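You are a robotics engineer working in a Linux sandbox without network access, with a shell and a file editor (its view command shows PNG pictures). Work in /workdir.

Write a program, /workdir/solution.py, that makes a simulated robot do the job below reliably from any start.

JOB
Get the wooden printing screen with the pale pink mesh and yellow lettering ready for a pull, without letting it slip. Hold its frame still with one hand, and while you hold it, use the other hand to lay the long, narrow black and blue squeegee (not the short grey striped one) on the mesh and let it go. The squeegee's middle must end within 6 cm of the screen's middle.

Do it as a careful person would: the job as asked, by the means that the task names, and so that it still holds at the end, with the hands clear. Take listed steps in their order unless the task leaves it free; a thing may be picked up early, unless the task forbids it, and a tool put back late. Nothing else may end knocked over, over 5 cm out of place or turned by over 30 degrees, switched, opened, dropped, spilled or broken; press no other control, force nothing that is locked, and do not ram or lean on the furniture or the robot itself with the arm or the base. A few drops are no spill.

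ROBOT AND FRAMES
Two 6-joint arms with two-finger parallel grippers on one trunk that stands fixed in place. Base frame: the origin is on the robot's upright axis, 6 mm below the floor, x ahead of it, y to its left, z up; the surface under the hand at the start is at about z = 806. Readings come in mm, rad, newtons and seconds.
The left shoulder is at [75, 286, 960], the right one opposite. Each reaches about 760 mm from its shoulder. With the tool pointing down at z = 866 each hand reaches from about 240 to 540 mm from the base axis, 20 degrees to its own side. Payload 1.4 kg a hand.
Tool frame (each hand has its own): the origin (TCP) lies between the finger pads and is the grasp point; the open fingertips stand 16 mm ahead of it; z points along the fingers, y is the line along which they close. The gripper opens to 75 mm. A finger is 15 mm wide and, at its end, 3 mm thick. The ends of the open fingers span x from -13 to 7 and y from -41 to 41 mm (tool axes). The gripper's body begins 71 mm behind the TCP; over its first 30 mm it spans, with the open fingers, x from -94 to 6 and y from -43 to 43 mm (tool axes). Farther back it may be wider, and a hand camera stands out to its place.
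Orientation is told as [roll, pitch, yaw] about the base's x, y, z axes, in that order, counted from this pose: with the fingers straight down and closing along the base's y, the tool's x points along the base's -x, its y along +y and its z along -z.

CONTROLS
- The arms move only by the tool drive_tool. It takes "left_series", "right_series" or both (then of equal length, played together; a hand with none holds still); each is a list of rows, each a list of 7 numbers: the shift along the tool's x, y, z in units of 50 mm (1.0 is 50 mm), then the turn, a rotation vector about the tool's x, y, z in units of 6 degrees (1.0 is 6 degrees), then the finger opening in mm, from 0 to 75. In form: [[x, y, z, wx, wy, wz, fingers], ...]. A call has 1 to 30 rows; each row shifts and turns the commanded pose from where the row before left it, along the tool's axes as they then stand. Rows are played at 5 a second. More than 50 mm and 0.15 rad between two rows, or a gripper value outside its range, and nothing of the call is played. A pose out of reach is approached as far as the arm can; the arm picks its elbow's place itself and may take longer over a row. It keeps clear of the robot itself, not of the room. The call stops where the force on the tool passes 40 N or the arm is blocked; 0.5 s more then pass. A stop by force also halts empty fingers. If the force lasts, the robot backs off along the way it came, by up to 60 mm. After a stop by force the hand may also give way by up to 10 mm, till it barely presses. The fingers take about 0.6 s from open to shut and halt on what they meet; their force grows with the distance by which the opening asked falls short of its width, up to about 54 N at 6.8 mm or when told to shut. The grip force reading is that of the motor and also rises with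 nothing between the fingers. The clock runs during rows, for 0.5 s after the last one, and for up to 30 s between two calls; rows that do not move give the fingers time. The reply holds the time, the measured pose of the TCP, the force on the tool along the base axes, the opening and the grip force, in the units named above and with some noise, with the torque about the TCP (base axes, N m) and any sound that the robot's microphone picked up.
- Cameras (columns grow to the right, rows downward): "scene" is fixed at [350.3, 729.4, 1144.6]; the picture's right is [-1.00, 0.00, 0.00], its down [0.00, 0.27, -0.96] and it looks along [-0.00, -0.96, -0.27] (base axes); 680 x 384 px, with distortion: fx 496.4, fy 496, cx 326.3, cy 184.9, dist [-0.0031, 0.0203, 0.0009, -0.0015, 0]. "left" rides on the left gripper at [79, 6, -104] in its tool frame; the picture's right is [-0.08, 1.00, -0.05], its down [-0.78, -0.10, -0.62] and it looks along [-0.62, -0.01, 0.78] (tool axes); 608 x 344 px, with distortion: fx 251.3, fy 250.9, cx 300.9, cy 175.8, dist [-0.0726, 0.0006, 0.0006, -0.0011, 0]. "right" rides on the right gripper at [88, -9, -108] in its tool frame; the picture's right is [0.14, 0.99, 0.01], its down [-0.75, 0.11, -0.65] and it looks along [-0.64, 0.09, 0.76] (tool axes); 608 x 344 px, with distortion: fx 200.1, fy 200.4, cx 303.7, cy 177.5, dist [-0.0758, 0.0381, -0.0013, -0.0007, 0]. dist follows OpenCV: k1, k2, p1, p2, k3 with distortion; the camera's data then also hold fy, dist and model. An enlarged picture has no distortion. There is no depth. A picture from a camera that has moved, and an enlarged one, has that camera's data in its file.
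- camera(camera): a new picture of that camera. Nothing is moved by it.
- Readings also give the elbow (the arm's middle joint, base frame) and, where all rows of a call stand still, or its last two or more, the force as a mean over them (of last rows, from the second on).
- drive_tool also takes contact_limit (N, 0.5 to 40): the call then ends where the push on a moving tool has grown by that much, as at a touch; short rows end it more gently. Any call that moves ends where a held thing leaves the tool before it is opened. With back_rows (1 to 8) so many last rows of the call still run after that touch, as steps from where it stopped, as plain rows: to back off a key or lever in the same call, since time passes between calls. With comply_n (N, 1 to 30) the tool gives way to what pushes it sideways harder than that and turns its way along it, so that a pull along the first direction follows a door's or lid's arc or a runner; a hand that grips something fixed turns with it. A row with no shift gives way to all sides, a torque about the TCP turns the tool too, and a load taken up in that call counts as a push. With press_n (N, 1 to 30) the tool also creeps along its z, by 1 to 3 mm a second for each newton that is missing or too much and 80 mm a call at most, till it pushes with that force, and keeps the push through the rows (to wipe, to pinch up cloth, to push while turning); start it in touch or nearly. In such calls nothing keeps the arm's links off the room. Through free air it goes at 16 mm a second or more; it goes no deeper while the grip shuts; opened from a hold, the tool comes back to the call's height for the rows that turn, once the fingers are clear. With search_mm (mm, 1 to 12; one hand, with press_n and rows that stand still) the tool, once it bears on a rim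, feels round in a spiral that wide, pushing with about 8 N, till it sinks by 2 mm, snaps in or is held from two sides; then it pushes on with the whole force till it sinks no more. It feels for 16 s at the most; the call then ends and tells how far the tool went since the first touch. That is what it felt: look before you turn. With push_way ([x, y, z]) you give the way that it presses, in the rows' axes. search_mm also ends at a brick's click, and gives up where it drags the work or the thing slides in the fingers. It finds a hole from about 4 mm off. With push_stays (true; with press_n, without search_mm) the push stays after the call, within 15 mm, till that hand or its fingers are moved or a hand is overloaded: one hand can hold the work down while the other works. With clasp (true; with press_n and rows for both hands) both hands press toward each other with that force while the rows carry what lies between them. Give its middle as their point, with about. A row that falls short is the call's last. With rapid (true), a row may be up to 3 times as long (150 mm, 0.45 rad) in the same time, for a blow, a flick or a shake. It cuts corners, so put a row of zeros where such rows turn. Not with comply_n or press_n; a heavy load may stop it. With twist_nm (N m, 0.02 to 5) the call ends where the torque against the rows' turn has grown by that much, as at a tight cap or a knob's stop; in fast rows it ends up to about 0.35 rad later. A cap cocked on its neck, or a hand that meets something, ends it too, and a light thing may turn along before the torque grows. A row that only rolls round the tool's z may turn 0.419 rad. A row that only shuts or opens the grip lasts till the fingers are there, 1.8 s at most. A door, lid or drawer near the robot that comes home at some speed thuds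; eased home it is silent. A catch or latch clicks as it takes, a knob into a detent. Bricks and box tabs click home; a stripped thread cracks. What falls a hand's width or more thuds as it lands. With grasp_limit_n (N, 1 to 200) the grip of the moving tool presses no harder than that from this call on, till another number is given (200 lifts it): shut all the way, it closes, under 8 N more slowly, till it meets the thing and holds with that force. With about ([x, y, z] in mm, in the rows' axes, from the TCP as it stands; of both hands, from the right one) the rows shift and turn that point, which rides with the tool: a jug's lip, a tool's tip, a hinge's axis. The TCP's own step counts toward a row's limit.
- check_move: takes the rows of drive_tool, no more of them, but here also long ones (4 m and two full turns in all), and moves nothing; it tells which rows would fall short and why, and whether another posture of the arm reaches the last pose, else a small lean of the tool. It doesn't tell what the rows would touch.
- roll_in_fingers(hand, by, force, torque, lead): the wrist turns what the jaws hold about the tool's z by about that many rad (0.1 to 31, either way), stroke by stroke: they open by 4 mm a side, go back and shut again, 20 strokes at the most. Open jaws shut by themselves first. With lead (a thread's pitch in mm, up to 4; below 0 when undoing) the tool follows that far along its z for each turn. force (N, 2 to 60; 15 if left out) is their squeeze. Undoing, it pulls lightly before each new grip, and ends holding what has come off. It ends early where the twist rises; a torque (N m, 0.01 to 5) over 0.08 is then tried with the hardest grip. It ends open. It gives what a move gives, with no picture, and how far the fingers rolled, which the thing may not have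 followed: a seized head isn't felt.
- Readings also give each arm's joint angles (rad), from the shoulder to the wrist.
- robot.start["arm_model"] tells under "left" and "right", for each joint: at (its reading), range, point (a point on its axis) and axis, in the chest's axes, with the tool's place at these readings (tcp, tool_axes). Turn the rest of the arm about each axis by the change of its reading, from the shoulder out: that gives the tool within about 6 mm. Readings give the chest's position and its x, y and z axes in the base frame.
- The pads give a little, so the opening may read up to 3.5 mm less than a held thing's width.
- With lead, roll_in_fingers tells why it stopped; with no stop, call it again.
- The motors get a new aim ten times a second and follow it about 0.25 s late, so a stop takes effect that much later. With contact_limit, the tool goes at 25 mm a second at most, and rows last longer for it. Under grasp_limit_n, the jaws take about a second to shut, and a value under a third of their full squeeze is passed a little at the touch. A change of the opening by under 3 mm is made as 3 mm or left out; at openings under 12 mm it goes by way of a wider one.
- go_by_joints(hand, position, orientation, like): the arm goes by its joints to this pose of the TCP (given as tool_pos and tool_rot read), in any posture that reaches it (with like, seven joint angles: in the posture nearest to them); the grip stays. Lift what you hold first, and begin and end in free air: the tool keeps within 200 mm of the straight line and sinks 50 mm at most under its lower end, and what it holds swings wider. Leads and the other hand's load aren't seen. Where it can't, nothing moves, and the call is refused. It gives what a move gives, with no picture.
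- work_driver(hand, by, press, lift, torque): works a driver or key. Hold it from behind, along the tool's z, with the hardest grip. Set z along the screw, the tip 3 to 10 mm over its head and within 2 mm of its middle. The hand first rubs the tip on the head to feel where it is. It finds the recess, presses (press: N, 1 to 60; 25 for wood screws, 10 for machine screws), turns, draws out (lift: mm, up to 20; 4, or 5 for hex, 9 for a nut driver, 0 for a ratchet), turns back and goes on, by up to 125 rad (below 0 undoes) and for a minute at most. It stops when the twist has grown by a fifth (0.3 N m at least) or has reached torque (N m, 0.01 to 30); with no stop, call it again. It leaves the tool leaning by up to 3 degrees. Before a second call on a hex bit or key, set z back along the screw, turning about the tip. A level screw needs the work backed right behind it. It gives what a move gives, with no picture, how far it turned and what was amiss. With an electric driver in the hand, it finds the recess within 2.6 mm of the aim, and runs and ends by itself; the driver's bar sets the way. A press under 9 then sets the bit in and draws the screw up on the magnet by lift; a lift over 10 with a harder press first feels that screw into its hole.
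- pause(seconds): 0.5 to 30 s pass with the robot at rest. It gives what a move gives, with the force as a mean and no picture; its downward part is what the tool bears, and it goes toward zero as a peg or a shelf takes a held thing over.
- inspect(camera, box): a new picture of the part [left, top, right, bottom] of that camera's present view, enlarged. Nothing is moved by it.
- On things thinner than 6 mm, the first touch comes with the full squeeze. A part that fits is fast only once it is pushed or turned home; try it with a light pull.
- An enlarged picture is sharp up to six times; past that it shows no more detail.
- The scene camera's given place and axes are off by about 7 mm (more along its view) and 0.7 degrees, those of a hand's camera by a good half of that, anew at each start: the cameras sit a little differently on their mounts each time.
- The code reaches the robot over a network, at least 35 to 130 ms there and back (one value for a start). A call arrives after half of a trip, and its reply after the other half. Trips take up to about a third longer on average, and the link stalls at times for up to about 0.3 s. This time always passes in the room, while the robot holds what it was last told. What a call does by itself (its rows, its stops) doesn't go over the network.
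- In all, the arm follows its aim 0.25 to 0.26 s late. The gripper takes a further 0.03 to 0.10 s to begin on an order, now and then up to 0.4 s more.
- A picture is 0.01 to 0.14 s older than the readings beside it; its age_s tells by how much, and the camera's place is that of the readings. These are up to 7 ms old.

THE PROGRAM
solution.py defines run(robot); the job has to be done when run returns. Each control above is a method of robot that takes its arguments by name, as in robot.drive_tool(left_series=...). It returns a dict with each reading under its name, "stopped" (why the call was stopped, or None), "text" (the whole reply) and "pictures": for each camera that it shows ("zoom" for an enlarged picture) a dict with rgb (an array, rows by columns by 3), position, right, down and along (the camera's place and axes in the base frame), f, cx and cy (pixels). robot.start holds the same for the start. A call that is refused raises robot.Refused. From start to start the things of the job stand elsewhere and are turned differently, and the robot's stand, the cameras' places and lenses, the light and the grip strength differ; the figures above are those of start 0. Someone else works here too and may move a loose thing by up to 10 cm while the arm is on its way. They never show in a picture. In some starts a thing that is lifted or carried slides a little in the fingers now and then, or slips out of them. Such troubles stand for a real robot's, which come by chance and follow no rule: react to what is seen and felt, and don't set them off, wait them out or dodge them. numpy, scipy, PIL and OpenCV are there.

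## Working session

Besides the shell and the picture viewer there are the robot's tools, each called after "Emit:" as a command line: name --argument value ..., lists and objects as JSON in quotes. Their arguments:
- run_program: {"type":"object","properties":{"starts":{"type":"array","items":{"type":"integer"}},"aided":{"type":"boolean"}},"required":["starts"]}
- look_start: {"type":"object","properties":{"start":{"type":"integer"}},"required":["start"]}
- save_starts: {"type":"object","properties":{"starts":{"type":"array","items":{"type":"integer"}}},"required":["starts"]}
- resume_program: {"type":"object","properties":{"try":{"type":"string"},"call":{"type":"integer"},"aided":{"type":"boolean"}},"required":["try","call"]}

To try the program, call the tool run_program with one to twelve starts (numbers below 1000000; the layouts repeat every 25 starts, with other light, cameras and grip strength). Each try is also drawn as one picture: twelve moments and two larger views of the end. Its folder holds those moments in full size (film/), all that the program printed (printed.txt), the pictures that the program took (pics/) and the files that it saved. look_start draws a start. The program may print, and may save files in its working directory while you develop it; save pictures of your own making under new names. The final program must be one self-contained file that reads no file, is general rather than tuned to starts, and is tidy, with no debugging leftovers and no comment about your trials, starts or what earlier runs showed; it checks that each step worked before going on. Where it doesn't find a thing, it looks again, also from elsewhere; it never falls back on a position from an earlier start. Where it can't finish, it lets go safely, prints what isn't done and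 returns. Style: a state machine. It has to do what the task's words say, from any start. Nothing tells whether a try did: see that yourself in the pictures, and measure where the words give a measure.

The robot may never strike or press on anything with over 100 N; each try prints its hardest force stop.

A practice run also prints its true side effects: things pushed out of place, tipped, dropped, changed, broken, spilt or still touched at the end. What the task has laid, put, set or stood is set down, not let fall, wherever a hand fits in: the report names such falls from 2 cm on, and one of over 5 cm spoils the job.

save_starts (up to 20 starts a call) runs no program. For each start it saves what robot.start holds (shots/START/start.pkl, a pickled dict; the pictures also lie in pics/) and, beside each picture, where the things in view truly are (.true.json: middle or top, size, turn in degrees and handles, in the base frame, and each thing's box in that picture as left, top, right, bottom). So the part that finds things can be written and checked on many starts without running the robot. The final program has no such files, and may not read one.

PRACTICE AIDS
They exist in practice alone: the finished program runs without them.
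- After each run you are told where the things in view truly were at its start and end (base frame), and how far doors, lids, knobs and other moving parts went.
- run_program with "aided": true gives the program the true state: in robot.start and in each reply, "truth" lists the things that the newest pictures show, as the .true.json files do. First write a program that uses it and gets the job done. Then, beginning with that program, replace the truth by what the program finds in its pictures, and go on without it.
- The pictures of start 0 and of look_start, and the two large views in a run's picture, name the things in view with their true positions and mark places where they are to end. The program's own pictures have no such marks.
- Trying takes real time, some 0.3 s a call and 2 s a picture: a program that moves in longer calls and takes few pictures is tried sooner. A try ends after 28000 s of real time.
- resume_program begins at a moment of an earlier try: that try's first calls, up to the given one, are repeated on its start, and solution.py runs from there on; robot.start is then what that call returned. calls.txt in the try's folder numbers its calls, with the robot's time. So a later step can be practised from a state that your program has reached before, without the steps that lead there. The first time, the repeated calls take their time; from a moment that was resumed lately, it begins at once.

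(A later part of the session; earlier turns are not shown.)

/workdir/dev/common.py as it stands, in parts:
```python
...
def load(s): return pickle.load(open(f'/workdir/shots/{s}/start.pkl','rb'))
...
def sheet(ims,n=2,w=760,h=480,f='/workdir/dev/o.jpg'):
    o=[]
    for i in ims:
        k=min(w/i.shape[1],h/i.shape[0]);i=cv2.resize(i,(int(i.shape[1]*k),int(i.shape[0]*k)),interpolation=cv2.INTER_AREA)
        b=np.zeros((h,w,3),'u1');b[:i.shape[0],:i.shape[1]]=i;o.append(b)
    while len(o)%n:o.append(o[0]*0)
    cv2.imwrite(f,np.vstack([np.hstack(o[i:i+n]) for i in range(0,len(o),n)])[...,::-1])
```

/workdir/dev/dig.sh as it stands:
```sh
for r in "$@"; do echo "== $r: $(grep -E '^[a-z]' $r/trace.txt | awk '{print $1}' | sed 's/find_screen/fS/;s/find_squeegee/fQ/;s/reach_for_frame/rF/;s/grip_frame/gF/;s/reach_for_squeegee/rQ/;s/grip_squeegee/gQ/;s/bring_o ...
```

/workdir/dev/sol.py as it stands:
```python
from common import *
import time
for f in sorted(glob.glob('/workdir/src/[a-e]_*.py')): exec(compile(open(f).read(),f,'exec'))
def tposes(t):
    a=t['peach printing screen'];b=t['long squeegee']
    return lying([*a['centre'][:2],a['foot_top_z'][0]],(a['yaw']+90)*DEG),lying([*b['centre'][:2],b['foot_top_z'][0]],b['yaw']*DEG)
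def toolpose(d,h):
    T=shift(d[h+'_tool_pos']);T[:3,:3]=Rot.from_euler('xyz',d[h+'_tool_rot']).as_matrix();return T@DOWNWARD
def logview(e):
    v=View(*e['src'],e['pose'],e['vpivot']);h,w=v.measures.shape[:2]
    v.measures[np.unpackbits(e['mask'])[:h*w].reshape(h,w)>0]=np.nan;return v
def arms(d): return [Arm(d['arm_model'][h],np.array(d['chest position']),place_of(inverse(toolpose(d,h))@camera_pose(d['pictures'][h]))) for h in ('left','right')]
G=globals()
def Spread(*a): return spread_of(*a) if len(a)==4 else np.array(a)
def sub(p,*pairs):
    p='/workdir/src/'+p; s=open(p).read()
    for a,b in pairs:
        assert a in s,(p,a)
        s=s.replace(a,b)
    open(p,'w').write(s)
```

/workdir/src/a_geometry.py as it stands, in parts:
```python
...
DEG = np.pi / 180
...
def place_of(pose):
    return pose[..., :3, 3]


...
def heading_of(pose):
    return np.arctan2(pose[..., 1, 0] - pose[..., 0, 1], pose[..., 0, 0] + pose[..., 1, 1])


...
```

Emit:
run_program --starts '[300,302,303,305,306,307,308,310,311,312,313,314]'

```text
start 300: the program ran to its end; ended at 94 s after 54 calls; force stops 0; side effects: none; picture: runs/011_start300/film.png
truly, at the start (base frame, mm): peach printing screen middle [377.0, -131.0, 818.0], turned -96.0 degrees; long squeegee middle [450.0, 100.0, 817.0], turned 145.0 degrees; inky rag middle [570.0, -422.0, 812.0], its own corners [[597.0, -403.0, 806.0], [660.0, -471.0, 806.0], [604.0, -471.0, 807.0], [529.0, -335.0, 807.0]], 55% lying open; sponge middle [697.0, 222.0, 816.0]; sponge middle [716.0, 211.0, 836.0]
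truly, at the end (base frame, mm): peach printing screen middle [377.0, -131.0, 818.0], turned -96.0 degrees; long squeegee middle [376.0, -119.0, 819.0], turned 166.0 degrees; inky rag middle [570.0, -422.0, 812.0], its own corners [[597.0, -403.0, 806.0], [660.0, -471.0, 806.0], [604.0, -471.0, 807.0], [529.0, -335.0, 807.0]], 55% lying open; ink spatula middle [758.0, -428.0, 908.0], turned 12.0 degrees; ink tub middle [780.0, -442.0, 856.0], turned -97.0 degrees; inky plastic bag middle [780.0, -442.0, 839.0]; sponge middle [697.0, 222.0, 816.0]; sponge middle [716.0, 211.0, 836.0]; blank transfer sheet middle [855.0, -272.0, 806.0], its own corners [[723.0, -160.0, 806.0], [700.0, -349.0, 806.0], [988.0, -383.0, 806.0], [1011.0, -194.0, 806.0]], 100% lying open
13 states; The squeegee's middle is 9 mm from the screen's. Done: the squeegee lies in the middle of the mesh and both hands are clear.

start 302: the program ran to its end; ended at 91 s after 51 calls; force stops 0; side effects: none; picture: runs/011_start302/film.png
truly, at the start (base frame, mm): peach printing screen middle [384.0, -58.0, 807.0], turned 40.0 degrees; long squeegee middle [334.0, 354.0, 805.0], turned -81.0 degrees; sponge middle [669.0, 228.0, 804.0]; inky rag middle [614.0, -426.0, 801.0], its own corners [[639.0, -404.0, 795.0], [708.0, -465.0, 795.0], [653.0, -471.0, 796.0], [563.0, -345.0, 796.0]], 55% lying open; sponge middle [688.0, 220.0, 825.0]; steel ruler middle [728.0, 330.0, 795.0], turned -173.0 degrees
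truly, at the end (base frame, mm): peach printing screen middle [384.0, -58.0, 807.0], turned 40.0 degrees; long squeegee middle [384.0, -57.0, 808.0], turned -32.0 degrees; inky rag middle [614.0, -426.0, 801.0], its own corners [[639.0, -404.0, 795.0], [708.0, -465.0, 795.0], [653.0, -471.0, 796.0], [563.0, -345.0, 796.0]], 55% lying open; sponge middle [669.0, 228.0, 804.0]; sponge middle [688.0, 220.0, 825.0]; ink spatula middle [801.0, -411.0, 896.0], turned 18.0 degrees; ink tub middle [825.0, -423.0, 845.0], turned -90.0 degrees; inky plastic bag middle [824.0, -423.0, 828.0]
13 states; The squeegee's middle is 2 mm from the screen's. Done: the squeegee lies in the middle of the mesh and both hands are clear.

start 303: the program ran to its end; ended at 102 s after 52 calls; force stops 0; side effects: none; picture: runs/011_start303/film.png
truly, at the start (base frame, mm): peach printing screen middle [490.0, -189.0, 811.0], turned 116.0 degrees; long squeegee middle [511.0, 193.0, 810.0], turned 92.0 degrees
truly, at the end (base frame, mm): peach printing screen middle [490.0, -189.0, 811.0], turned 116.0 degrees; long squeegee middle [482.0, -180.0, 812.0], turned 180.0 degrees; inky rag middle [734.0, -422.0, 806.0], its own corners [[760.0, -401.0, 799.0], [828.0, -463.0, 799.0], [772.0, -468.0, 800.0], [686.0, -340.0, 800.0]], 55% lying open
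13 states; The squeegee's middle is 7 mm from the screen's. Done: the squeegee lies in the middle of the mesh and both hands are clear.

start 305: the program ran to its end; ended at 98 s after 51 calls; force stops 0; side effects: none; picture: runs/011_start305/film.png
truly, at the start (base frame, mm): peach printing screen middle [379.0, -159.0, 822.0], turned -102.0 degrees; long squeegee middle [384.0, 147.0, 820.0], turned 33.0 degrees; inky rag middle [621.0, -451.0, 816.0], its own corners [[648.0, -432.0, 810.0], [712.0, -497.0, 810.0], [656.0, -499.0, 811.0], [577.0, -366.0, 811.0]], 55% lying open
truly, at the end (base frame, mm): peach printing screen middle [379.0, -160.0, 822.0], turned -103.0 degrees; long squeegee middle [371.0, -145.0, 823.0], turned -12.0 degrees; inky rag middle [621.0, -451.0, 816.0], its own corners [[648.0, -432.0, 810.0], [712.0, -497.0, 810.0], [656.0, -499.0, 811.0], [577.0, -366.0, 811.0]], 55% lying open; inky plastic bag middle [831.0, -464.0, 843.0]; sponge middle [725.0, 196.0, 819.0]; sponge middle [745.0, 187.0, 839.0]
13 states; The squeegee's middle is 6 mm from the screen's. Done: the squeegee lies in the middle of the mesh and both hands are clear.

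start 306: the program ran to its end; ended at 113 s after 63 calls; force stops 0; side effects: none; picture: runs/011_start306/film.png
truly, at the start (base frame, mm): peach printing screen middle [436.0, -203.0, 819.0], turned -16.0 degrees; long squeegee middle [488.0, 202.0, 818.0], turned -54.0 degrees
truly, at the end (base frame, mm): peach printing screen middle [437.0, -203.0, 819.0], turned -16.0 degrees; long squeegee middle [439.0, -190.0, 820.0], turned -78.0 degrees; inky rag middle [707.0, -374.0, 814.0], its own corners [[734.0, -355.0, 807.0], [798.0, -422.0, 807.0], [742.0, -422.0, 808.0], [665.0, -288.0, 809.0]], 55% lying open
15 states; The squeegee's middle is 12 mm from the screen's. Done: the squeegee lies in the middle of the mesh and both hands are clear.

start 307: the program ran to its end; ended at 106 s after 60 calls; force stops 0; side effects: none; picture: runs/011_start307/film.png
truly, at the start (base frame, mm): peach printing screen middle [409.0, -38.0, 806.0], turned 93.0 degrees; long squeegee middle [369.0, 337.0, 805.0], turned -77.0 degrees; inky rag middle [645.0, -334.0, 801.0], its own corners [[670.0, -312.0, 794.0], [739.0, -372.0, 794.0], [684.0, -378.0, 795.0], [594.0, -253.0, 796.0]], 55% lying open; sponge middle [696.0, 320.0, 804.0]; sponge middle [716.0, 312.0, 824.0]; transfer offcut middle [644.0, -588.0, 794.0], its own corners [[557.0, -545.0, 794.0], [548.0, -600.0, 794.0], [730.0, -630.0, 794.0], [739.0, -575.0, 794.0]], 100% lying open
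truly, at the end (base frame, mm): peach printing screen middle [409.0, -38.0, 806.0], turned 93.0 degrees; long squeegee middle [410.0, -24.0, 807.0], turned -15.0 degrees; inky rag middle [645.0, -334.0, 801.0], its own corners [[670.0, -312.0, 794.0], [739.0, -372.0, 794.0], [684.0, -378.0, 795.0], [594.0, -253.0, 796.0]], 55% lying open; sponge middle [696.0, 320.0, 804.0]; sponge middle [716.0, 312.0, 824.0]
15 states; The squeegee's middle is 7 mm from the screen's. Done: the squeegee lies in the middle of the mesh and both hands are clear.

start 308: the program ran to its end; ended at 90 s after 50 calls; force stops 0; side effects: none; picture: runs/011_start308/film.png
truly, at the start (base frame, mm): peach printing screen middle [478.0, -150.0, 805.0], turned 72.0 degrees; long squeegee middle [505.0, 125.0, 804.0], turned -160.0 degrees
truly, at the end (base frame, mm): peach printing screen middle [478.0, -151.0, 805.0], turned 72.0 degrees; long squeegee middle [478.0, -139.0, 806.0], turned 144.0 degrees; inky rag middle [715.0, -425.0, 800.0], its own corners [[742.0, -406.0, 793.0], [806.0, -472.0, 794.0], [750.0, -473.0, 795.0], [672.0, -340.0, 795.0]], 55% lying open
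13 states; The squeegee's middle is 5 mm from the screen's. Done: the squeegee lies in the middle of the mesh and both hands are clear.

start 310: the program ran to its end; ended at 99 s after 54 calls; force stops 0; side effects: none; picture: runs/011_start310/film.png
truly, at the start (base frame, mm): peach printing screen middle [441.0, -160.0, 819.0], turned 4.0 degrees; long squeegee middle [471.0, 199.0, 818.0], turned 43.0 degrees
truly, at the end (base frame, mm): peach printing screen middle [441.0, -160.0, 819.0], turned 4.0 degrees; long squeegee middle [432.0, -150.0, 820.0], turned -59.0 degrees; inky rag middle [766.0, -413.0, 813.0], its own corners [[790.0, -389.0, 807.0], [863.0, -444.0, 807.0], [808.0, -454.0, 808.0], [710.0, -335.0, 809.0]], 55% lying open
14 states; The squeegee's middle is 10 mm from the screen's. Done: the squeegee lies in the middle of the mesh and both hands are clear.

start 311: the program ran to its end; ended at 92 s after 51 calls; force stops 0; side effects: none; picture: runs/011_start311/film.png
truly, at the start (base frame, mm): peach printing screen middle [540.0, -122.0, 804.0], turned -63.0 degrees; long squeegee middle [489.0, 103.0, 802.0], turned -178.0 degrees
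truly, at the end (base frame, mm): peach printing screen middle [540.0, -122.0, 804.0], turned -63.0 degrees; long squeegee middle [530.0, -114.0, 804.0], turned 180.0 degrees; inky rag middle [804.0, -378.0, 798.0], its own corners [[827.0, -354.0, 792.0], [902.0, -407.0, 792.0], [847.0, -418.0, 793.0], [746.0, -302.0, 793.0]], 55% lying open
13 states; The squeegee's middle is 9 mm from the screen's. Done: the squeegee lies in the middle of the mesh and both hands are clear.

start 312: the program ran to its end; ended at 103 s after 53 calls; force stops 0; side effects: none; picture: runs/011_start312/film.png
truly, at the start (base frame, mm): peach printing screen middle [408.0, -148.0, 810.0], turned 5.0 degrees; long squeegee middle [481.0, 189.0, 809.0], turned -175.0 degrees
truly, at the end (base frame, mm): peach printing screen middle [408.0, -148.0, 810.0], turned 5.0 degrees; long squeegee middle [411.0, -153.0, 811.0], turned 113.0 degrees; inky rag middle [675.0, -353.0, 804.0], its own corners [[700.0, -333.0, 798.0], [767.0, -397.0, 798.0], [711.0, -400.0, 799.0], [628.0, -270.0, 800.0]], 55% lying open; transfer offcut middle [659.0, -607.0, 798.0], its own corners [[575.0, -560.0, 798.0], [563.0, -614.0, 798.0], [744.0, -654.0, 798.0], [756.0, -599.0, 798.0]], 100% lying open
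14 states; The squeegee's middle is 8 mm from the screen's. Done: the squeegee lies in the middle of the mesh and both hands are clear.

start 313: the program ran to its end; ended at 98 s after 51 calls; force stops 0; side effects: none; picture: runs/011_start313/film.png
truly, at the start (base frame, mm): peach printing screen middle [386.0, -166.0, 821.0], turned -99.0 degrees; long squeegee middle [375.0, 48.0, 819.0], turned -16.0 degrees; inky rag middle [594.0, -439.0, 815.0], its own corners [[619.0, -418.0, 809.0], [688.0, -479.0, 809.0], [632.0, -484.0, 810.0], [545.0, -357.0, 810.0]], 55% lying open
truly, at the end (base frame, mm): peach printing screen middle [386.0, -166.0, 821.0], turned -99.0 degrees; long squeegee middle [371.0, -147.0, 822.0], turned -27.0 degrees; inky rag middle [594.0, -439.0, 815.0], its own corners [[619.0, -418.0, 809.0], [688.0, -479.0, 809.0], [632.0, -484.0, 810.0], [545.0, -357.0, 810.0]], 55% lying open; sponge middle [660.0, 214.0, 818.0]; sponge middle [680.0, 205.0, 839.0]; steel ruler middle [722.0, 314.0, 809.0], turned -175.0 degrees
13 states; The squeegee's middle is 21 mm from the screen's. Done: the squeegee lies in the middle of the mesh and both hands are clear.

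start 314: the program ran to its end; ended at 97 s after 55 calls; force stops 0; side effects: none; picture: runs/011_start314/film.png
truly, at the start (base frame, mm): peach printing screen middle [407.0, -129.0, 806.0], turned -101.0 degrees; long squeegee middle [365.0, 122.0, 804.0], turned 177.0 degrees; inky rag middle [686.0, -359.0, 800.0], its own corners [[708.0, -335.0, 794.0], [783.0, -389.0, 794.0], [728.0, -400.0, 795.0], [628.0, -283.0, 795.0]], 55% lying open; sponge middle [678.0, 297.0, 803.0]
truly, at the end (base frame, mm): peach printing screen middle [407.0, -130.0, 806.0], turned -101.0 degrees; long squeegee middle [401.0, -117.0, 807.0], turned 161.0 degrees; inky rag middle [686.0, -359.0, 800.0], its own corners [[708.0, -335.0, 794.0], [783.0, -389.0, 794.0], [728.0, -400.0, 795.0], [628.0, -283.0, 795.0]], 55% lying open; sponge middle [678.0, 297.0, 803.0]; sponge middle [698.0, 291.0, 823.0]; ink spatula middle [871.0, -327.0, 895.0], turned 24.0 degrees
14 states; The squeegee's middle is 13 mm from the screen's. Done: the squeegee lies in the middle of the mesh and both hands are clear.
```

```bash
cd /workdir && bash dev/dig.sh runs/011_*
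```

```text
== runs/011_start300: fS fQ rF gF rQ gQ lift B B D O C E 
== runs/011_start302: fS fQ rF gF rQ gQ lift B B D O C E 
== runs/011_start303: fS fQ rF gF rQ gQ lift B B D O C E 
== runs/011_start305: fS fQ rF gF rQ gQ lift B B D O C E 
== runs/011_start306: fS fQ rF gF rQ fQ rQ gQ lift B B D O C E 
== runs/011_start307: fS fQ rF gF rQ rQ gQ lift B B B D O C E 
== runs/011_start308: fS fQ rF gF rQ gQ lift B B D O C E 
== runs/011_start310: fS fQ rF gF rQ gQ lift B B B D O C E 
== runs/011_start311: fS fQ rF gF rQ gQ lift B B D O C E 
== runs/011_start312: fS fQ rF gF rQ gQ lift B B B D O C E 
== runs/011_start313: fS fQ rF gF rQ gQ lift B B D O C E 
== runs/011_start314: fS fQ rF gF rQ gQ lift B B B D O C E 
```

```bash
cd /workdir && grep -E '^[a-z]| Q |PLAN' runs/011_start306/trace.txt | head -20; grep -E '^[a-z]| Q |PLAN' runs/011_start307/trace.txt | head -16
```

```text
find_screen #0 t0 w 75.0 75.0
find_squeegee #2 t1 w 75.0 75.0
  L2 left Q sup 0.99 n 60 [494.6 213.8 802.9] tilt [ 1.3 -0.8] t1.3
reach_for_frame #5 t9 w 75.0 75.0
  PLAN hold [-172.   70.] h-16| grip s-45 l32 h-50->-80| off [13.3  4.3] skew 27 roll 5 room 29 slack 20
grip_frame #13 t26 w 75.0 75.0
reach_for_squeegee #16 t33 w 75.0 26.4
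  PLAN hold [-172.   70.] h-15| grip s-30 l32 h-50->-79| off [13.4  3.9] skew 27 roll 5 room 28 slack 22
  L7 left Q sup 1.00 n 52 [489.9 203.2 805.6] tilt [-0.5 -0.6] t0.8
  L9 left Q sup 0.72 n 34 [471.6  77.6 762.1] tilt [-1.7  2.7] t0.9
find_squeegee #23 t43 w 75.0 26.4
  L11 left Q sup 0.98 n 39 [463.9 130.3 801. ] tilt [0.2 0.1] t1.4
reach_for_squeegee #28 t52 w 75.0 26.3
  PLAN hold [-172.   70.] h-15| grip s-30 l32 h-55->-79| off [13.4  3.9] skew 27 roll 5 room 28 slack 21
  L13 left Q sup 0.97 n 48 [452.6 123.2 807.2] tilt [ 0.1 -0.2] t0.9
  L15 left Q sup 0.93 n 59 [453.4 118.2 806.6] tilt [-0.6 -0.4] t0.8
grip_squeegee #38 t71 w 75.0 26.3
  L16 left Q sup 0.94 n 51 [450.6 120.9 806.3] tilt [-0.9 -0. ] t0.5
lift #42 t77 w 51.7 26.3
bring_over_mesh #44 t79 w 51.7 26.3
find_screen #0 t0 w 75.0 75.0
find_squeegee #2 t1 w 75.0 75.0
  L2 left Q sup 1.00 n 46 [371.4 336.5 789.5] tilt [-0.7 -1.3] t1.4
reach_for_frame #5 t8 w 75.0 75.0
  PLAN hold [122. 122.] h4| grip s0 l12 h-76->3| off [ -6.6 -12.4] skew 0 roll 0 room 36 slack 38
grip_frame #12 t25 w 75.0 75.0
reach_for_squeegee #15 t32 w 75.0 25.8
  PLAN hold [122. 122.] h1| grip s0 l12 h-76->-8| off [ -5.8 -12.7] skew -9 roll 0 room 34 slack 33
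  L7 left Q sup 1.00 n 55 [366.6 340.9 791.9] tilt [-0.9 -0.2] t0.9
  L9 left Q sup 0.98 n 35 [406.9 396.9 790.8] tilt [-1.1 -1.4] t0.9
reach_for_squeegee #21 t43 w 75.0 25.8
  PLAN hold [122. 122.] h1| grip s0 l12 h-77->-8| off [ -5.8 -12.7] skew -9 roll 0 room 34 slack 33
  L11 left Q sup 1.00 n 58 [402.8 398.3 790.5] tilt [-1.4 -0.3] t0.9
  L13 left Q sup 1.00 n 56 [405.6 396.5 790.6] tilt [-1.7 -0.3] t0.9
grip_squeegee #32 t60 w 75.0 25.8
  L14 left Q sup 0.96 n 52 [408.2 389.  790.2] tilt [-2. -1.] t0.5
```

```bash
cd /workdir && cat > dev/slides.py <<'E'
import re,sys,numpy as np
for r in sys.argv[1:]:
    for l in open(r+'/trace.txt'):
        if 'inhand' in l:
            a,b,c=[np.array(x.split(),float) for x in re.findall(r'\[([^\]]*)\]',l)]
            if abs(a-b).max()>4.2 or abs(c).max()>2.5 or abs(a-b).max()+abs(c).max()==0: print(r[-8:],l.strip())
E
python3 dev/slides.py runs/01[01]_*; grep -A3 '^bring' runs/010_start204/trace.txt
```

```text
start204 inhand pinch [-8.6  0.  14.7] -> [-8.6  0.  14.7] rot [ 0. -0.  0.]
start314 inhand pinch [15.   0.  14.1] -> [10.3  0.3 13.8] rot [ 0.1 -0.2 -0. ]
start314 inhand pinch [10.3  0.3 13.8] -> [21.7  0.  15.1] rot [-0.1 -1.1 -0.3]
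bring_over_mesh #34 t81 w 51.7 25.9
  L11 left Q sup 0.73 n 28 [ 0.3 -0.2 -1.4] tilt [-0.  -1.1] t0.7
  inhand pinch [-8.6  0.  14.7] -> [-8.6  0.  14.7] rot [ 0. -0.  0.]
  L12 left S sup 0.99 n 11 [ 393.3 -150.5  791.8] tilt [-0.2 -0.4] t2.9
--
bring_over_mesh #37 t90 w 51.7 25.9
  L13 left Q sup 0.88 n 33 [-1.5 -0.5 -1.6] tilt [ 0.  -1.1] t0.7
  inhand pinch [-8.6  0.  14.7] -> [-7.4  0.4 16.2] rot [-0.   1.1 -0.3]
  L14 left S sup 0.96 n 45 [ 404.8 -149.5  793.3] tilt [-0.1  0.7] t2.2
```

Emit:
run_program --starts '[315,316,317,319,320,321,322,323,324,336,338,344]'

```text
start 315: the program ran to its end; ended at 104 s after 50 calls; force stops 0; side effects: none; picture: runs/012_start315/film.png
truly, at the start (base frame, mm): peach printing screen middle [431.0, -271.0, 816.0], turned -173.0 degrees; long squeegee middle [486.0, 194.0, 815.0], turned 64.0 degrees
truly, at the end (base frame, mm): peach printing screen middle [431.0, -269.0, 816.0], turned -173.0 degrees; long squeegee middle [392.0, -256.0, 817.0], turned -74.0 degrees; inky rag middle [740.0, -443.0, 811.0], its own corners [[764.0, -421.0, 804.0], [836.0, -478.0, 805.0], [781.0, -486.0, 806.0], [687.0, -363.0, 806.0]], 55% lying open; transfer offcut middle [747.0, -697.0, 804.0], its own corners [[659.0, -657.0, 804.0], [651.0, -712.0, 804.0], [835.0, -737.0, 804.0], [842.0, -681.0, 804.0]], 100% lying open
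13 states; The squeegee's middle is 33 mm from the screen's. Done: the squeegee lies in the middle of the mesh and both hands are clear.

start 316: the program ran to its end; ended at 108 s after 56 calls; force stops 0; side effects: none; picture: runs/012_start316/film.png
truly, at the start (base frame, mm): peach printing screen middle [530.0, -191.0, 811.0], turned -118.0 degrees; long squeegee middle [528.0, 223.0, 810.0], turned -108.0 degrees
truly, at the end (base frame, mm): peach printing screen middle [530.0, -191.0, 811.0], turned -118.0 degrees; long squeegee middle [526.0, -168.0, 812.0], turned 135.0 degrees; inky rag middle [771.0, -450.0, 805.0], its own corners [[797.0, -429.0, 799.0], [864.0, -492.0, 799.0], [809.0, -496.0, 800.0], [723.0, -367.0, 801.0]], 55% lying open
14 states; The squeegee's middle is 19 mm from the screen's. Done: the squeegee lies in the middle of the mesh and both hands are clear.

start 317: the program ran to its end; ended at 132 s after 67 calls; force stops 0; side effects: none; picture: runs/012_start317/film.png
truly, at the start (base frame, mm): peach printing screen middle [500.0, -224.0, 816.0], turned -172.0 degrees; long squeegee middle [477.0, 239.0, 814.0], turned -2.0 degrees
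truly, at the end (base frame, mm): peach printing screen middle [500.0, -224.0, 816.0], turned -172.0 degrees; long squeegee middle [482.0, -205.0, 816.0], turned -64.0 degrees; inky rag middle [776.0, -448.0, 810.0], its own corners [[801.0, -426.0, 804.0], [871.0, -485.0, 804.0], [815.0, -492.0, 805.0], [725.0, -367.0, 805.0]], 55% lying open
16 states; The squeegee's middle is 13 mm from the screen's. Done: the squeegee lies in the middle of the mesh and both hands are clear.

start 319: the program ran to its end; ended at 103 s after 53 calls; force stops 0; side effects: none; picture: runs/012_start319/film.png
truly, at the start (base frame, mm): peach printing screen middle [556.0, -143.0, 813.0], turned 92.0 degrees; long squeegee middle [416.0, 120.0, 811.0], turned -83.0 degrees
truly, at the end (base frame, mm): peach printing screen middle [555.0, -144.0, 813.0], turned 92.0 degrees; long squeegee middle [548.0, -144.0, 814.0], turned -25.0 degrees; inky rag middle [789.0, -502.0, 807.0], its own corners [[813.0, -480.0, 801.0], [886.0, -536.0, 801.0], [830.0, -545.0, 802.0], [735.0, -424.0, 802.0]], 55% lying open; cotton test cloth middle [501.0, 574.0, 801.0], its own corners [[360.0, 686.0, 801.0], [368.0, 465.0, 801.0], [628.0, 473.0, 803.0], [619.0, 693.0, 805.0]], 100% lying open
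13 states; The squeegee's middle is 16 mm from the screen's. Done: the squeegee lies in the middle of the mesh and both hands are clear.

start 320: the program ran to its end; ended at 107 s after 55 calls; force stops 0; side effects: none; picture: runs/012_start320/film.png
truly, at the start (base frame, mm): peach printing screen middle [493.0, -165.0, 814.0], turned -75.0 degrees; long squeegee middle [497.0, 180.0, 812.0], turned 147.0 degrees
truly, at the end (base frame, mm): peach printing screen middle [493.0, -165.0, 814.0], turned -75.0 degrees; long squeegee middle [484.0, -160.0, 814.0], turned 168.0 degrees; inky rag middle [762.0, -349.0, 808.0], its own corners [[785.0, -326.0, 802.0], [858.0, -382.0, 802.0], [803.0, -391.0, 803.0], [706.0, -271.0, 803.0]], 55% lying open
14 states; The squeegee's middle is 7 mm from the screen's. Done: the squeegee lies in the middle of the mesh and both hands are clear.

start 321: the program ran to its end; ended at 128 s after 68 calls; force stops 0; side effects: none; picture: runs/012_start321/film.png
truly, at the start (base frame, mm): peach printing screen middle [534.0, -143.0, 820.0], turned -155.0 degrees; long squeegee middle [444.0, 190.0, 818.0], turned 26.0 degrees
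truly, at the end (base frame, mm): peach printing screen middle [534.0, -143.0, 820.0], turned -155.0 degrees; long squeegee middle [521.0, -135.0, 821.0], turned -47.0 degrees; inky rag middle [648.0, -471.0, 814.0], its own corners [[674.0, -452.0, 808.0], [738.0, -517.0, 808.0], [682.0, -519.0, 809.0], [604.0, -386.0, 809.0]], 55% lying open; ink spatula middle [835.0, -472.0, 909.0], turned 14.0 degrees; ink tub middle [858.0, -485.0, 858.0], turned -95.0 degrees; inky plastic bag middle [857.0, -485.0, 841.0]; blank transfer sheet middle [928.0, -313.0, 808.0], its own corners [[792.0, -205.0, 808.0], [775.0, -394.0, 808.0], [1064.0, -420.0, 808.0], [1081.0, -231.0, 808.0]], 100% lying open; transfer offcut middle [624.0, -724.0, 808.0], its own corners [[541.0, -674.0, 808.0], [528.0, -728.0, 808.0], [707.0, -774.0, 808.0], [721.0, -719.0, 808.0]], 100% lying open; wrapper scrap middle [821.0, -621.0, 809.0], its own corners [[799.0, -602.0, 810.0], [798.0, -638.0, 809.0], [844.0, -639.0, 808.0], [845.0, -603.0, 808.0]], 100% lying open
15 states; The squeegee's middle is 5 mm from the screen's. Done: the squeegee lies in the middle of the mesh and both hands are clear.

start 322: the program ran to its end; ended at 122 s after 63 calls; force stops 0; side effects: none; picture: runs/012_start322/film.png
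truly, at the start (base frame, mm): peach printing screen middle [543.0, -155.0, 806.0], turned -62.0 degrees; long squeegee middle [553.0, 193.0, 804.0], turned -41.0 degrees
truly, at the end (base frame, mm): peach printing screen middle [543.0, -154.0, 806.0], turned -62.0 degrees; long squeegee middle [515.0, -155.0, 807.0], turned 2.0 degrees; inky rag middle [790.0, -444.0, 800.0], its own corners [[815.0, -422.0, 794.0], [885.0, -482.0, 794.0], [829.0, -488.0, 795.0], [740.0, -362.0, 795.0]], 55% lying open
15 states; The squeegee's middle is 32 mm from the screen's. Done: the squeegee lies in the middle of the mesh and both hands are clear.

start 323: the program ran to its end; ended at 109 s after 55 calls; force stops 0; side effects: none; picture: runs/012_start323/film.png
truly, at the start (base frame, mm): peach printing screen middle [459.0, -183.0, 812.0], turned -172.0 degrees; long squeegee middle [434.0, 196.0, 810.0], turned 95.0 degrees
truly, at the end (base frame, mm): peach printing screen middle [459.0, -182.0, 812.0], turned -172.0 degrees; long squeegee middle [448.0, -174.0, 813.0], turned 116.0 degrees; inky rag middle [777.0, -436.0, 806.0], its own corners [[800.0, -413.0, 800.0], [875.0, -467.0, 800.0], [820.0, -477.0, 801.0], [720.0, -360.0, 801.0]], 55% lying open
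14 states; The squeegee's middle is 7 mm from the screen's. Done: the squeegee lies in the middle of the mesh and both hands are clear.

start 324: the program ran to its end; ended at 122 s after 59 calls; force stops 0; side effects: none; picture: runs/012_start324/film.png
truly, at the start (base frame, mm): peach printing screen middle [392.0, -136.0, 803.0], turned 95.0 degrees; long squeegee middle [477.0, 161.0, 802.0], turned 84.0 degrees; sponge middle [662.0, 278.0, 801.0]; sponge middle [683.0, 271.0, 821.0]
truly, at the end (base frame, mm): peach printing screen middle [392.0, -136.0, 803.0], turned 95.0 degrees; long squeegee middle [379.0, -125.0, 804.0], turned 167.0 degrees; inky rag middle [649.0, -378.0, 797.0], its own corners [[672.0, -355.0, 791.0], [745.0, -411.0, 791.0], [690.0, -420.0, 792.0], [593.0, -300.0, 792.0]], 55% lying open; sponge middle [662.0, 278.0, 801.0]; sponge middle [683.0, 271.0, 821.0]
13 states; The squeegee's middle is 15 mm from the screen's. Done: the squeegee lies in the middle of the mesh and both hands are clear.

start 336: the program ran to its end; ended at 103 s after 53 calls; force stops 0; side effects: none; picture: runs/012_start336/film.png
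truly, at the start (base frame, mm): peach printing screen middle [540.0, -122.0, 804.0], turned -63.0 degrees; long squeegee middle [489.0, 103.0, 802.0], turned -178.0 degrees
truly, at the end (base frame, mm): peach printing screen middle [540.0, -122.0, 804.0], turned -63.0 degrees; long squeegee middle [535.0, -113.0, 804.0], turned 179.0 degrees
13 states; The squeegee's middle is 9 mm from the screen's. Done: the squeegee lies in the middle of the mesh and both hands are clear.

start 338: the program ran to its end; ended at 100 s after 49 calls; force stops 0; side effects: none; picture: runs/012_start338/film.png
truly, at the start (base frame, mm): peach printing screen middle [386.0, -166.0, 821.0], turned -99.0 degrees; long squeegee middle [375.0, 48.0, 819.0], turned -16.0 degrees; inky rag middle [594.0, -439.0, 815.0], its own corners [[619.0, -418.0, 809.0], [688.0, -479.0, 809.0], [632.0, -484.0, 810.0], [545.0, -357.0, 810.0]], 55% lying open
truly, at the end (base frame, mm): peach printing screen middle [386.0, -166.0, 821.0], turned -99.0 degrees; long squeegee middle [373.0, -153.0, 822.0], turned -17.0 degrees; inky rag middle [594.0, -439.0, 815.0], its own corners [[619.0, -418.0, 809.0], [688.0, -479.0, 809.0], [632.0, -484.0, 810.0], [545.0, -357.0, 810.0]], 55% lying open; ink spatula middle [781.0, -428.0, 910.0], turned 17.0 degrees; sponge middle [660.0, 214.0, 818.0]; ink tub middle [805.0, -440.0, 859.0], turned -91.0 degrees; inky plastic bag middle [804.0, -440.0, 842.0]; sponge middle [680.0, 205.0, 839.0]; blank transfer sheet middle [864.0, -263.0, 809.0], its own corners [[721.0, -164.0, 809.0], [716.0, -354.0, 809.0], [1006.0, -362.0, 808.0], [1011.0, -172.0, 809.0]], 100% lying open; transfer offcut middle [587.0, -693.0, 809.0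], its own corners [[501.0, -648.0, 808.0], [491.0, -703.0, 808.0], [673.0, -737.0, 809.0], [683.0, -682.0, 809.0]], 100% lying open; steel ruler middle [722.0, 315.0, 809.0], turned -175.0 degrees
13 states; The squeegee's middle is 10 mm from the screen's. Done: the squeegee lies in the middle of the mesh and both hands are clear.

start 344: the program ran to its end; ended at 104 s after 51 calls; force stops 0; side effects: none; picture: runs/012_start344/film.png
truly, at the start (base frame, mm): peach printing screen middle [556.0, -143.0, 813.0], turned 92.0 degrees; long squeegee middle [416.0, 120.0, 811.0], turned -83.0 degrees
truly, at the end (base frame, mm): peach printing screen middle [561.0, -152.0, 813.0], turned 89.0 degrees; long squeegee middle [542.0, -135.0, 814.0], turned -28.0 degrees; inky rag middle [789.0, -502.0, 807.0], its own corners [[813.0, -480.0, 801.0], [886.0, -536.0, 801.0], [830.0, -545.0, 802.0], [735.0, -424.0, 802.0]], 55% lying open; cotton test cloth middle [501.0, 574.0, 801.0], its own corners [[360.0, 686.0, 801.0], [368.0, 465.0, 801.0], [628.0, 473.0, 803.0], [619.0, 693.0, 805.0]], 100% lying open
14 states; The squeegee's middle is 19 mm from the screen's. Done: the squeegee lies in the middle of the mesh and both hands are clear.
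```

```bash
cd /workdir && bash dev/dig.sh runs/012_*; python3 dev/slides.py runs/012_*
```

```text
== runs/012_start315: fS fQ rF gF rQ gQ lift B B D O C E 
== runs/012_start316: fS fQ rF gF rQ gQ lift B B B D O C E 
== runs/012_start317: fS fQ rF gF rQ fQ rQ gQ lift B B B D O C E 
== runs/012_start319: fS fQ rF gF rQ gQ lift B B D O C E 
== runs/012_start320: fS fQ rF gF rQ gQ lift B B B D O C E 
== runs/012_start321: fS fQ rF gF rQ rQ gQ lift B B B D O C E 
== runs/012_start322: fS fQ rF gF rQ rQ rQ gQ lift B B D O C E 
== runs/012_start323: fS fQ rF gF rQ gQ lift B B B D O C E 
== runs/012_start324: fS fQ rF gF rQ gQ lift B B D O C E 
== runs/012_start336: fS fQ rF gF rQ gQ lift B B D O C E 
== runs/012_start338: fS fQ rF gF rQ gQ lift B B D O C E 
== runs/012_start344: fS fQ rF gF rQ gQ lift B B B D O C E 
start338 inhand pinch [-2.1  0.  14.7] -> [-7.   0.5 17.4] rot [ 0.1  0.9 -0.1]
start338 inhand pinch [-7.   0.5 17.4] -> [-7.   0.5 17.4] rot [ 0. -0.  0.]
```

```bash
cd /workdir && sed -n '/^reach_for_frame/,/^lay_down/p' runs/012_start344/trace.txt; grep -E '^[a-z]| Q |PLAN' runs/012_start322/trace.txt | sed -n 7,22p
```

```text
reach_for_frame #5 t11 w 74.9 74.9
  PLAN hold [ 38. 122.] h2| grip s-60 l32 h-82->-24| off [10.2 -9.6] skew -27 roll 5 room 23 slack 16
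    mv r [284.3 220.7 -32.8] err [-0.7 -0.2  3. ] [ 0.4 -0.2  0.1] F [-10.8, -1.9, -4.2]
  L3 right S sup 0.89 n 93 [ 552.9 -142.8  795.9] tilt [ 0.3 -1.3] t2.4
    mv r [ -3.1  -1.5 -82.1] err [1.  0.5 1.3] [ 0.3 -0.3 -0.2] F [0.7, -1.5, 1.7]
  L4 right S sup 0.91 n 81 [ 555.9 -141.3  796.9] tilt [0.2 0.1] t2.8
    mv r [ -1.3   0.2 -43.4] err [ 0.8 -0.4  2.5] [ 0.2 -0.4 -0.2] F [0.2, -0.8, 1.6]
grip_frame #12 t31 w 74.9 74.9
  L5 right S sup 0.90 n 59 [ 556.2 -141.3  797.2] tilt [-0. -0.] t2.6
  grip r (0,) 25.9 17.6 [-0.8, -1.3, 0.4] z 823.0 7.6s
reach_for_squeegee #15 t40 w 74.9 25.9
  PLAN hold [ 38. 122.] h3| grip s-60 l32 h-82->-23| off [13.8 -2.3] skew -27 roll 5 room 30 slack 20
    mv l [ 95.3 -33.2 -74.3] err [-0.1  0.4  2.5] [ 0.5 -0.7  0. ] F [-5.1, -0.3, -1.3]
  L6 left S sup 0.89 n 110 [ 561.5 -143.6  798. ] tilt [-0.  -0.4] t2.1
  L7 left Q sup 0.92 n 60 [417.  114.4 797.6] tilt [-0.6  1.4] t1.3
    mv l [-19.9  -8.9 -68.8] err [ 3.5 -0.2  4.5] [-0.2 -0.8 -0.3] F [-0.2, 0.8, 2.6]
    mv l [-3.5  0.2 -4.5] err [-0.9 -0.4 -1.1] [-0.2  0.1  0.1] F [3.4, 1.1, 1.5]
  L8 left S sup 0.73 n 66 [ 566.5 -155.3  800. ] tilt [ 0.3 -0.1] t1.9
  L9 left Q sup 0.93 n 60 [415.8 112.7 796.9] tilt [-0.7  0.9] t0.9
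    mv l [  2.5  -0.7 -13.5] err [-0.4  0.3  1.2] [ 0.1 -0.1  0.3] F [0.5, -0.2, 1.7]
    mv l [  0.4  -0.3 -21.2] err [ 0.8 -0.2 -0.5] [-0.   0.5 -0.1] F [0.0, 0.0, 1.5]
grip_squeegee #24 t59 w 74.9 26.2
  L10 left Q sup 0.92 n 54 [416.  114.  796.7] tilt [-1.1  0.4] t0.5
  touch [ 0.8 -0.5 -4.5] [0.1, 0.4, 6.3]
  grip l (0,) 51.6 59.7 [1.3, 1.3, 5.9] z 818.7 1.6s
lift #28 t64 w 51.6 26.2
    mv l [ 0.  0. 50.] err [-10.8   3.7 -22.6] [ 1.1  2.9 -0.2] F [-0.1, 0.3, -4.7]
    mv l [10.8 -3.7 22.6] err [-1.4  1.7 -0.2] [0.5 0.3 0.1] F [-1.0, 0.6, -5.3]
bring_over_mesh #30 t67 w 51.6 26.2
  L11 left Q sup 0.96 n 40 [ 0.6 -1.1 -3.5] tilt [-0.1 -1. ] t0.5
  inhand pinch [-57.2   0.   14.7] -> [-58.1   0.8  17.3] rot [ 0.   1.  -0.3]
  L12 left S sup 0.89 n 44 [ 568.2 -153.7  800.6] tilt [ 0.5 -0.2] t1.8
  PLAN hold [ 38. 122.] h3| grip s-58 l33 h-82->-22| off [13.8 -2.3] skew -27 roll 5 room 30 slack 22
    mv l [  77.4 -289.2    2.4] err [-2.   3.3 10.4] [ 0.2  0.3 -0.9] F [-10.9, 10.2, -3.7]
bring_over_mesh #33 t74 w 51.6 26.2
  L13 left Q sup 0.95 n 37 [-0.4  0.1 -0.1] tilt [-0.  -0.2] t0.4
  inhand pinch [-58.1   0.8  17.3] -> [-57.7   0.6  17.2] rot [ 0.   0.2 -0.1]
  L14 left S sup 0.90 n 74 [ 561.8 -162.   810. ] tilt [ 0.4 -0.8] t1.7
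  PLAN hold [ 38. 122.] h1| grip s-58 l33 h-24->-24| off [ 20.3 -19.3] skew -27 roll 5 room 13 slack 17
    mv l [ 2.9 -4.8  2.8] err [0.2 0.5 0.6] [ 0.3 -0.4  0.5] F [-7.2, 8.4, -4.2]
bring_over_mesh #36 t79 w 51.6 26.2
  L15 left Q sup 0.96 n 37 [0.1 0.1 0.1] tilt [-0.   0.1] t0.4
  inhand pinch [-57.7   0.6  17.2] -> [-57.8   0.6  17.1] rot [ 0.  -0.1  0.1]
  L16 left S sup 0.88 n 63 [ 562.8 -162.   811.4] tilt [-0.4 -0.3] t1.8
lay_down #38 t80 w 51.6 26.2
reach_for_squeegee #15 t38 w 75.0 22.2
  PLAN hold [-122. -110.] h28| grip s-45 l32 h-42->8| off [-21.8  17.6] skew -27 roll 15 room 16 slack 9
  L7 left Q sup 0.99 n 59 [557.9 190.8 788.4] tilt [-0.2  0. ] t0.9
  L9 left Q sup 0.84 n 30 [592.1 241.4 787.5] tilt [-0.6 -0.8] t1.0
reach_for_squeegee #22 t48 w 75.0 22.2
  PLAN hold [-122. -110.] h28| grip s-45 l32 h-40->8| off [-21.8  17.6] skew -27 roll 15 room 16 slack 9
  L11 left Q sup 1.00 n 41 [547.8 281.2 788.1] tilt [-0.3 -0.3] t1.5
reach_for_squeegee #27 t56 w 75.0 22.2
  PLAN hold [-122. -110.] h28| grip s-45 l32 h-40->8| off [-21.8  17.6] skew -27 roll 15 room 16 slack 8
  L13 left Q sup 1.00 n 57 [549.  278.5 787.9] tilt [-0.5 -0.5] t1.0
  L15 left Q sup 0.99 n 65 [544.4 280.6 788.1] tilt [-1.  0.] t0.9
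grip_squeegee #38 t76 w 75.0 22.2
  L16 left Q sup 0.99 n 56 [544.6 282.4 787.9] tilt [-0.9 -0.1] t0.5
lift #42 t82 w 51.9 22.2
bring_over_mesh #44 t84 w 51.9 22.2
  L17 left Q sup 0.97 n 42 [ 0.3  0.1 -1.2] tilt [-0.1 -0.8] t0.4
```

View /workdir/runs/012_start344/film.png

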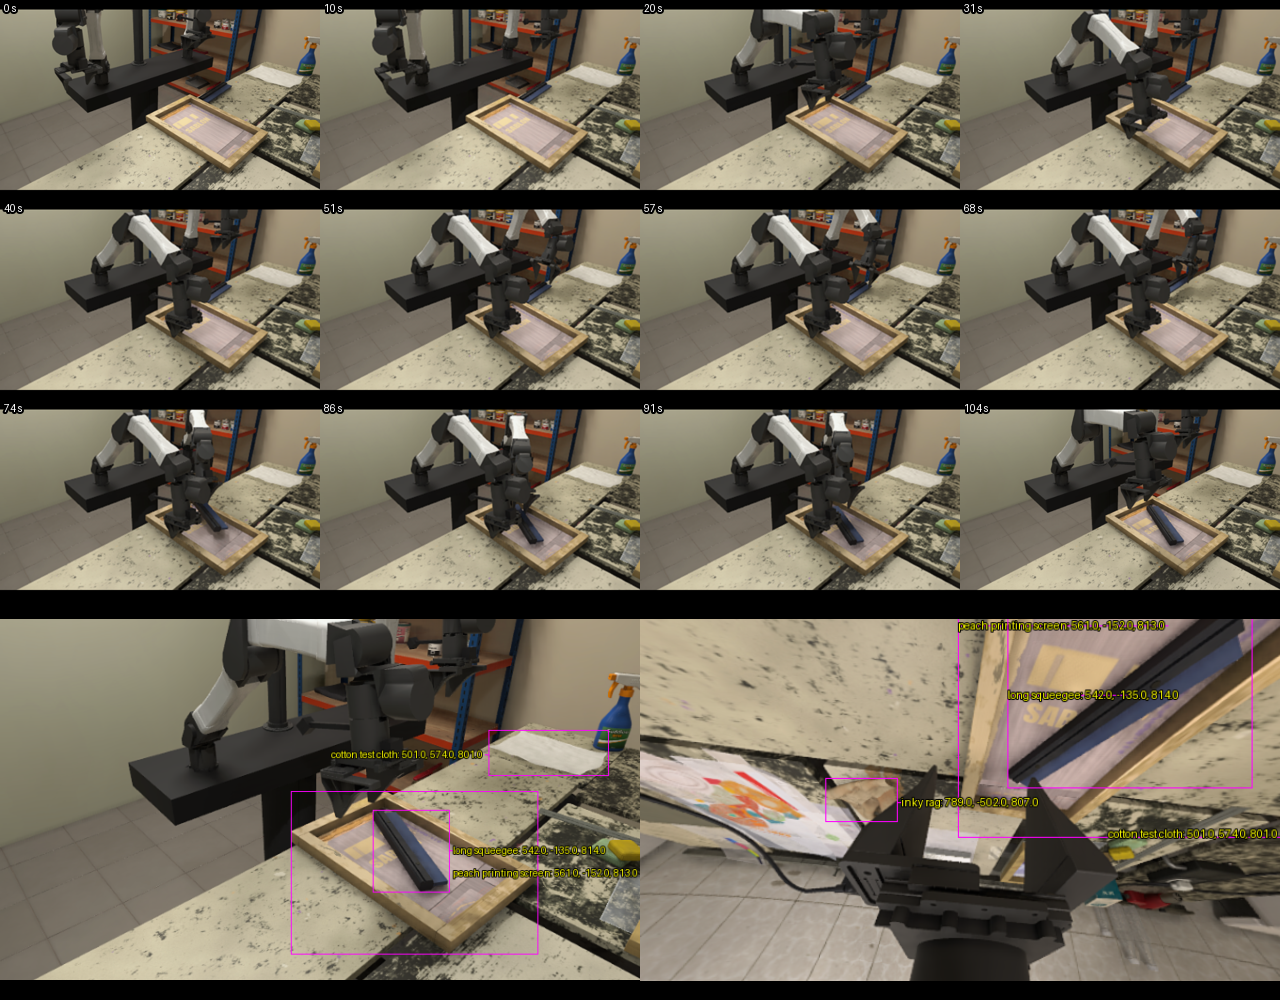

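```bash
cd /workdir/dev && export OMP_NUM_THREADS=1 && python3 - <<'E'
from sol import *
L=pickle.load(open('/workdir/runs/012_start344/log.pkl','rb'))
sheet([L[i]['src'][0]['rgb'] for i in (6,8)],n=2,w=900,h=510)
for i,e in enumerate(L): print(i,e['cam'],e['name'],place_of(e['res'][0]),round(heading_of(e['res'][0])/DEG,1))
E
```

```text
0 scene S [ 566.37 -147.08  798.24] -178.0
1 left S [ 575.44 -136.34  807.3 ] -176.3
2 left Q [423.92 118.12 793.55] -81.8
3 right S [ 552.91 -142.76  795.89] -177.3
4 right S [ 555.93 -141.35  796.88] -177.2
5 right S [ 556.2  -141.32  797.24] -177.3
6 left S [ 561.53 -143.65  797.96] -175.9
7 left Q [417.   114.4  797.58] -82.0
8 left S [ 566.51 -155.27  799.96] -180.0
9 left Q [415.84 112.69 796.95] -82.1
10 left Q [416.03 114.04 796.74] -82.1
11 left Q [ 0.57 -1.13 -3.54] -0.3
12 left S [ 568.23 -153.75  800.55] 179.6
13 left Q [-0.39  0.07 -0.1 ] -0.1
14 left S [ 561.81 -162.    809.99] -179.0
15 left Q [0.08 0.13 0.13] 0.1
16 left S [ 562.8  -161.96  811.39] -179.2
17 left S [ 569.02 -160.11  809.46] -178.8
18 left Q [ 550.95 -146.88  795.85] -26.1
```

View /workdir/dev/o.jpg

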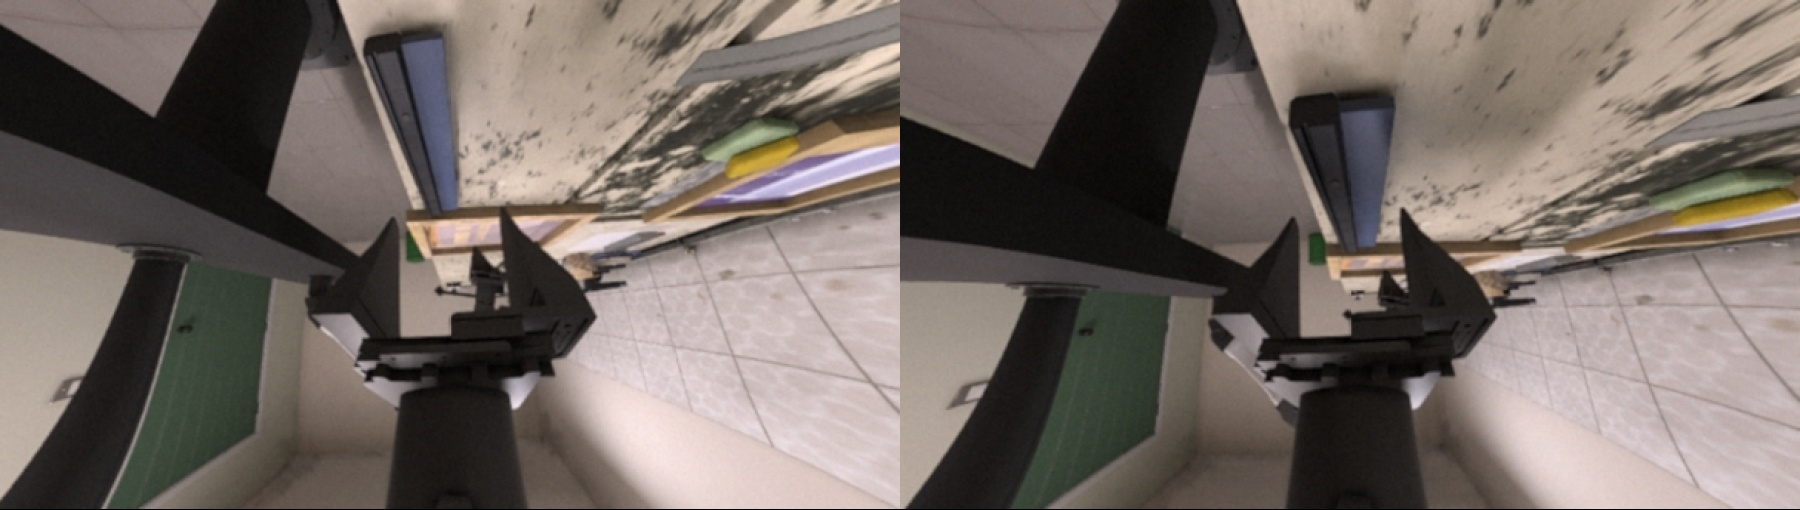

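Emit:
run_program --starts '[344,314]' --aided true

```text
start 344: the program ran to its end; ended at 98 s after 48 calls; force stops 0; side effects: none; picture: runs/013_start344/film.png
truly, at the start (base frame, mm): peach printing screen middle [556.0, -143.0, 813.0], turned 92.0 degrees; long squeegee middle [416.0, 120.0, 811.0], turned -83.0 degrees
truly, at the end (base frame, mm): peach printing screen middle [559.0, -153.0, 813.0], turned 89.0 degrees; long squeegee middle [548.0, -164.0, 814.0], turned -32.0 degrees; inky rag middle [789.0, -502.0, 807.0], its own corners [[813.0, -480.0, 801.0], [886.0, -536.0, 801.0], [830.0, -545.0, 802.0], [735.0, -424.0, 802.0]], 55% lying open; cotton test cloth middle [501.0, 574.0, 801.0], its own corners [[360.0, 686.0, 801.0], [368.0, 465.0, 801.0], [628.0, 473.0, 803.0], [619.0, 693.0, 805.0]], 100% lying open
13 states; The squeegee's middle is 15 mm from the screen's. Done: the squeegee lies in the middle of the mesh and both hands are clear.

start 314: the program ran to its end; ended at 103 s after 55 calls; force stops 0; side effects: none; picture: runs/013_start314/film.png
truly, at the start (base frame, mm): peach printing screen middle [407.0, -129.0, 806.0], turned -101.0 degrees; long squeegee middle [365.0, 122.0, 804.0], turned 177.0 degrees; inky rag middle [686.0, -359.0, 800.0], its own corners [[708.0, -335.0, 794.0], [783.0, -389.0, 794.0], [728.0, -400.0, 795.0], [628.0, -283.0, 795.0]], 55% lying open; sponge middle [678.0, 297.0, 803.0]
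truly, at the end (base frame, mm): peach printing screen middle [407.0, -130.0, 806.0], turned -101.0 degrees; long squeegee middle [396.0, -114.0, 807.0], turned 161.0 degrees; inky rag middle [686.0, -359.0, 800.0], its own corners [[708.0, -335.0, 794.0], [783.0, -389.0, 794.0], [728.0, -400.0, 795.0], [628.0, -283.0, 795.0]], 55% lying open; sponge middle [678.0, 297.0, 803.0]; sponge middle [698.0, 291.0, 823.0]; ink spatula middle [871.0, -327.0, 895.0], turned 24.0 degrees
14 states; The squeegee's middle is 16 mm from the screen's. Done: the squeegee lies in the middle of the mesh and both hands are clear.
```

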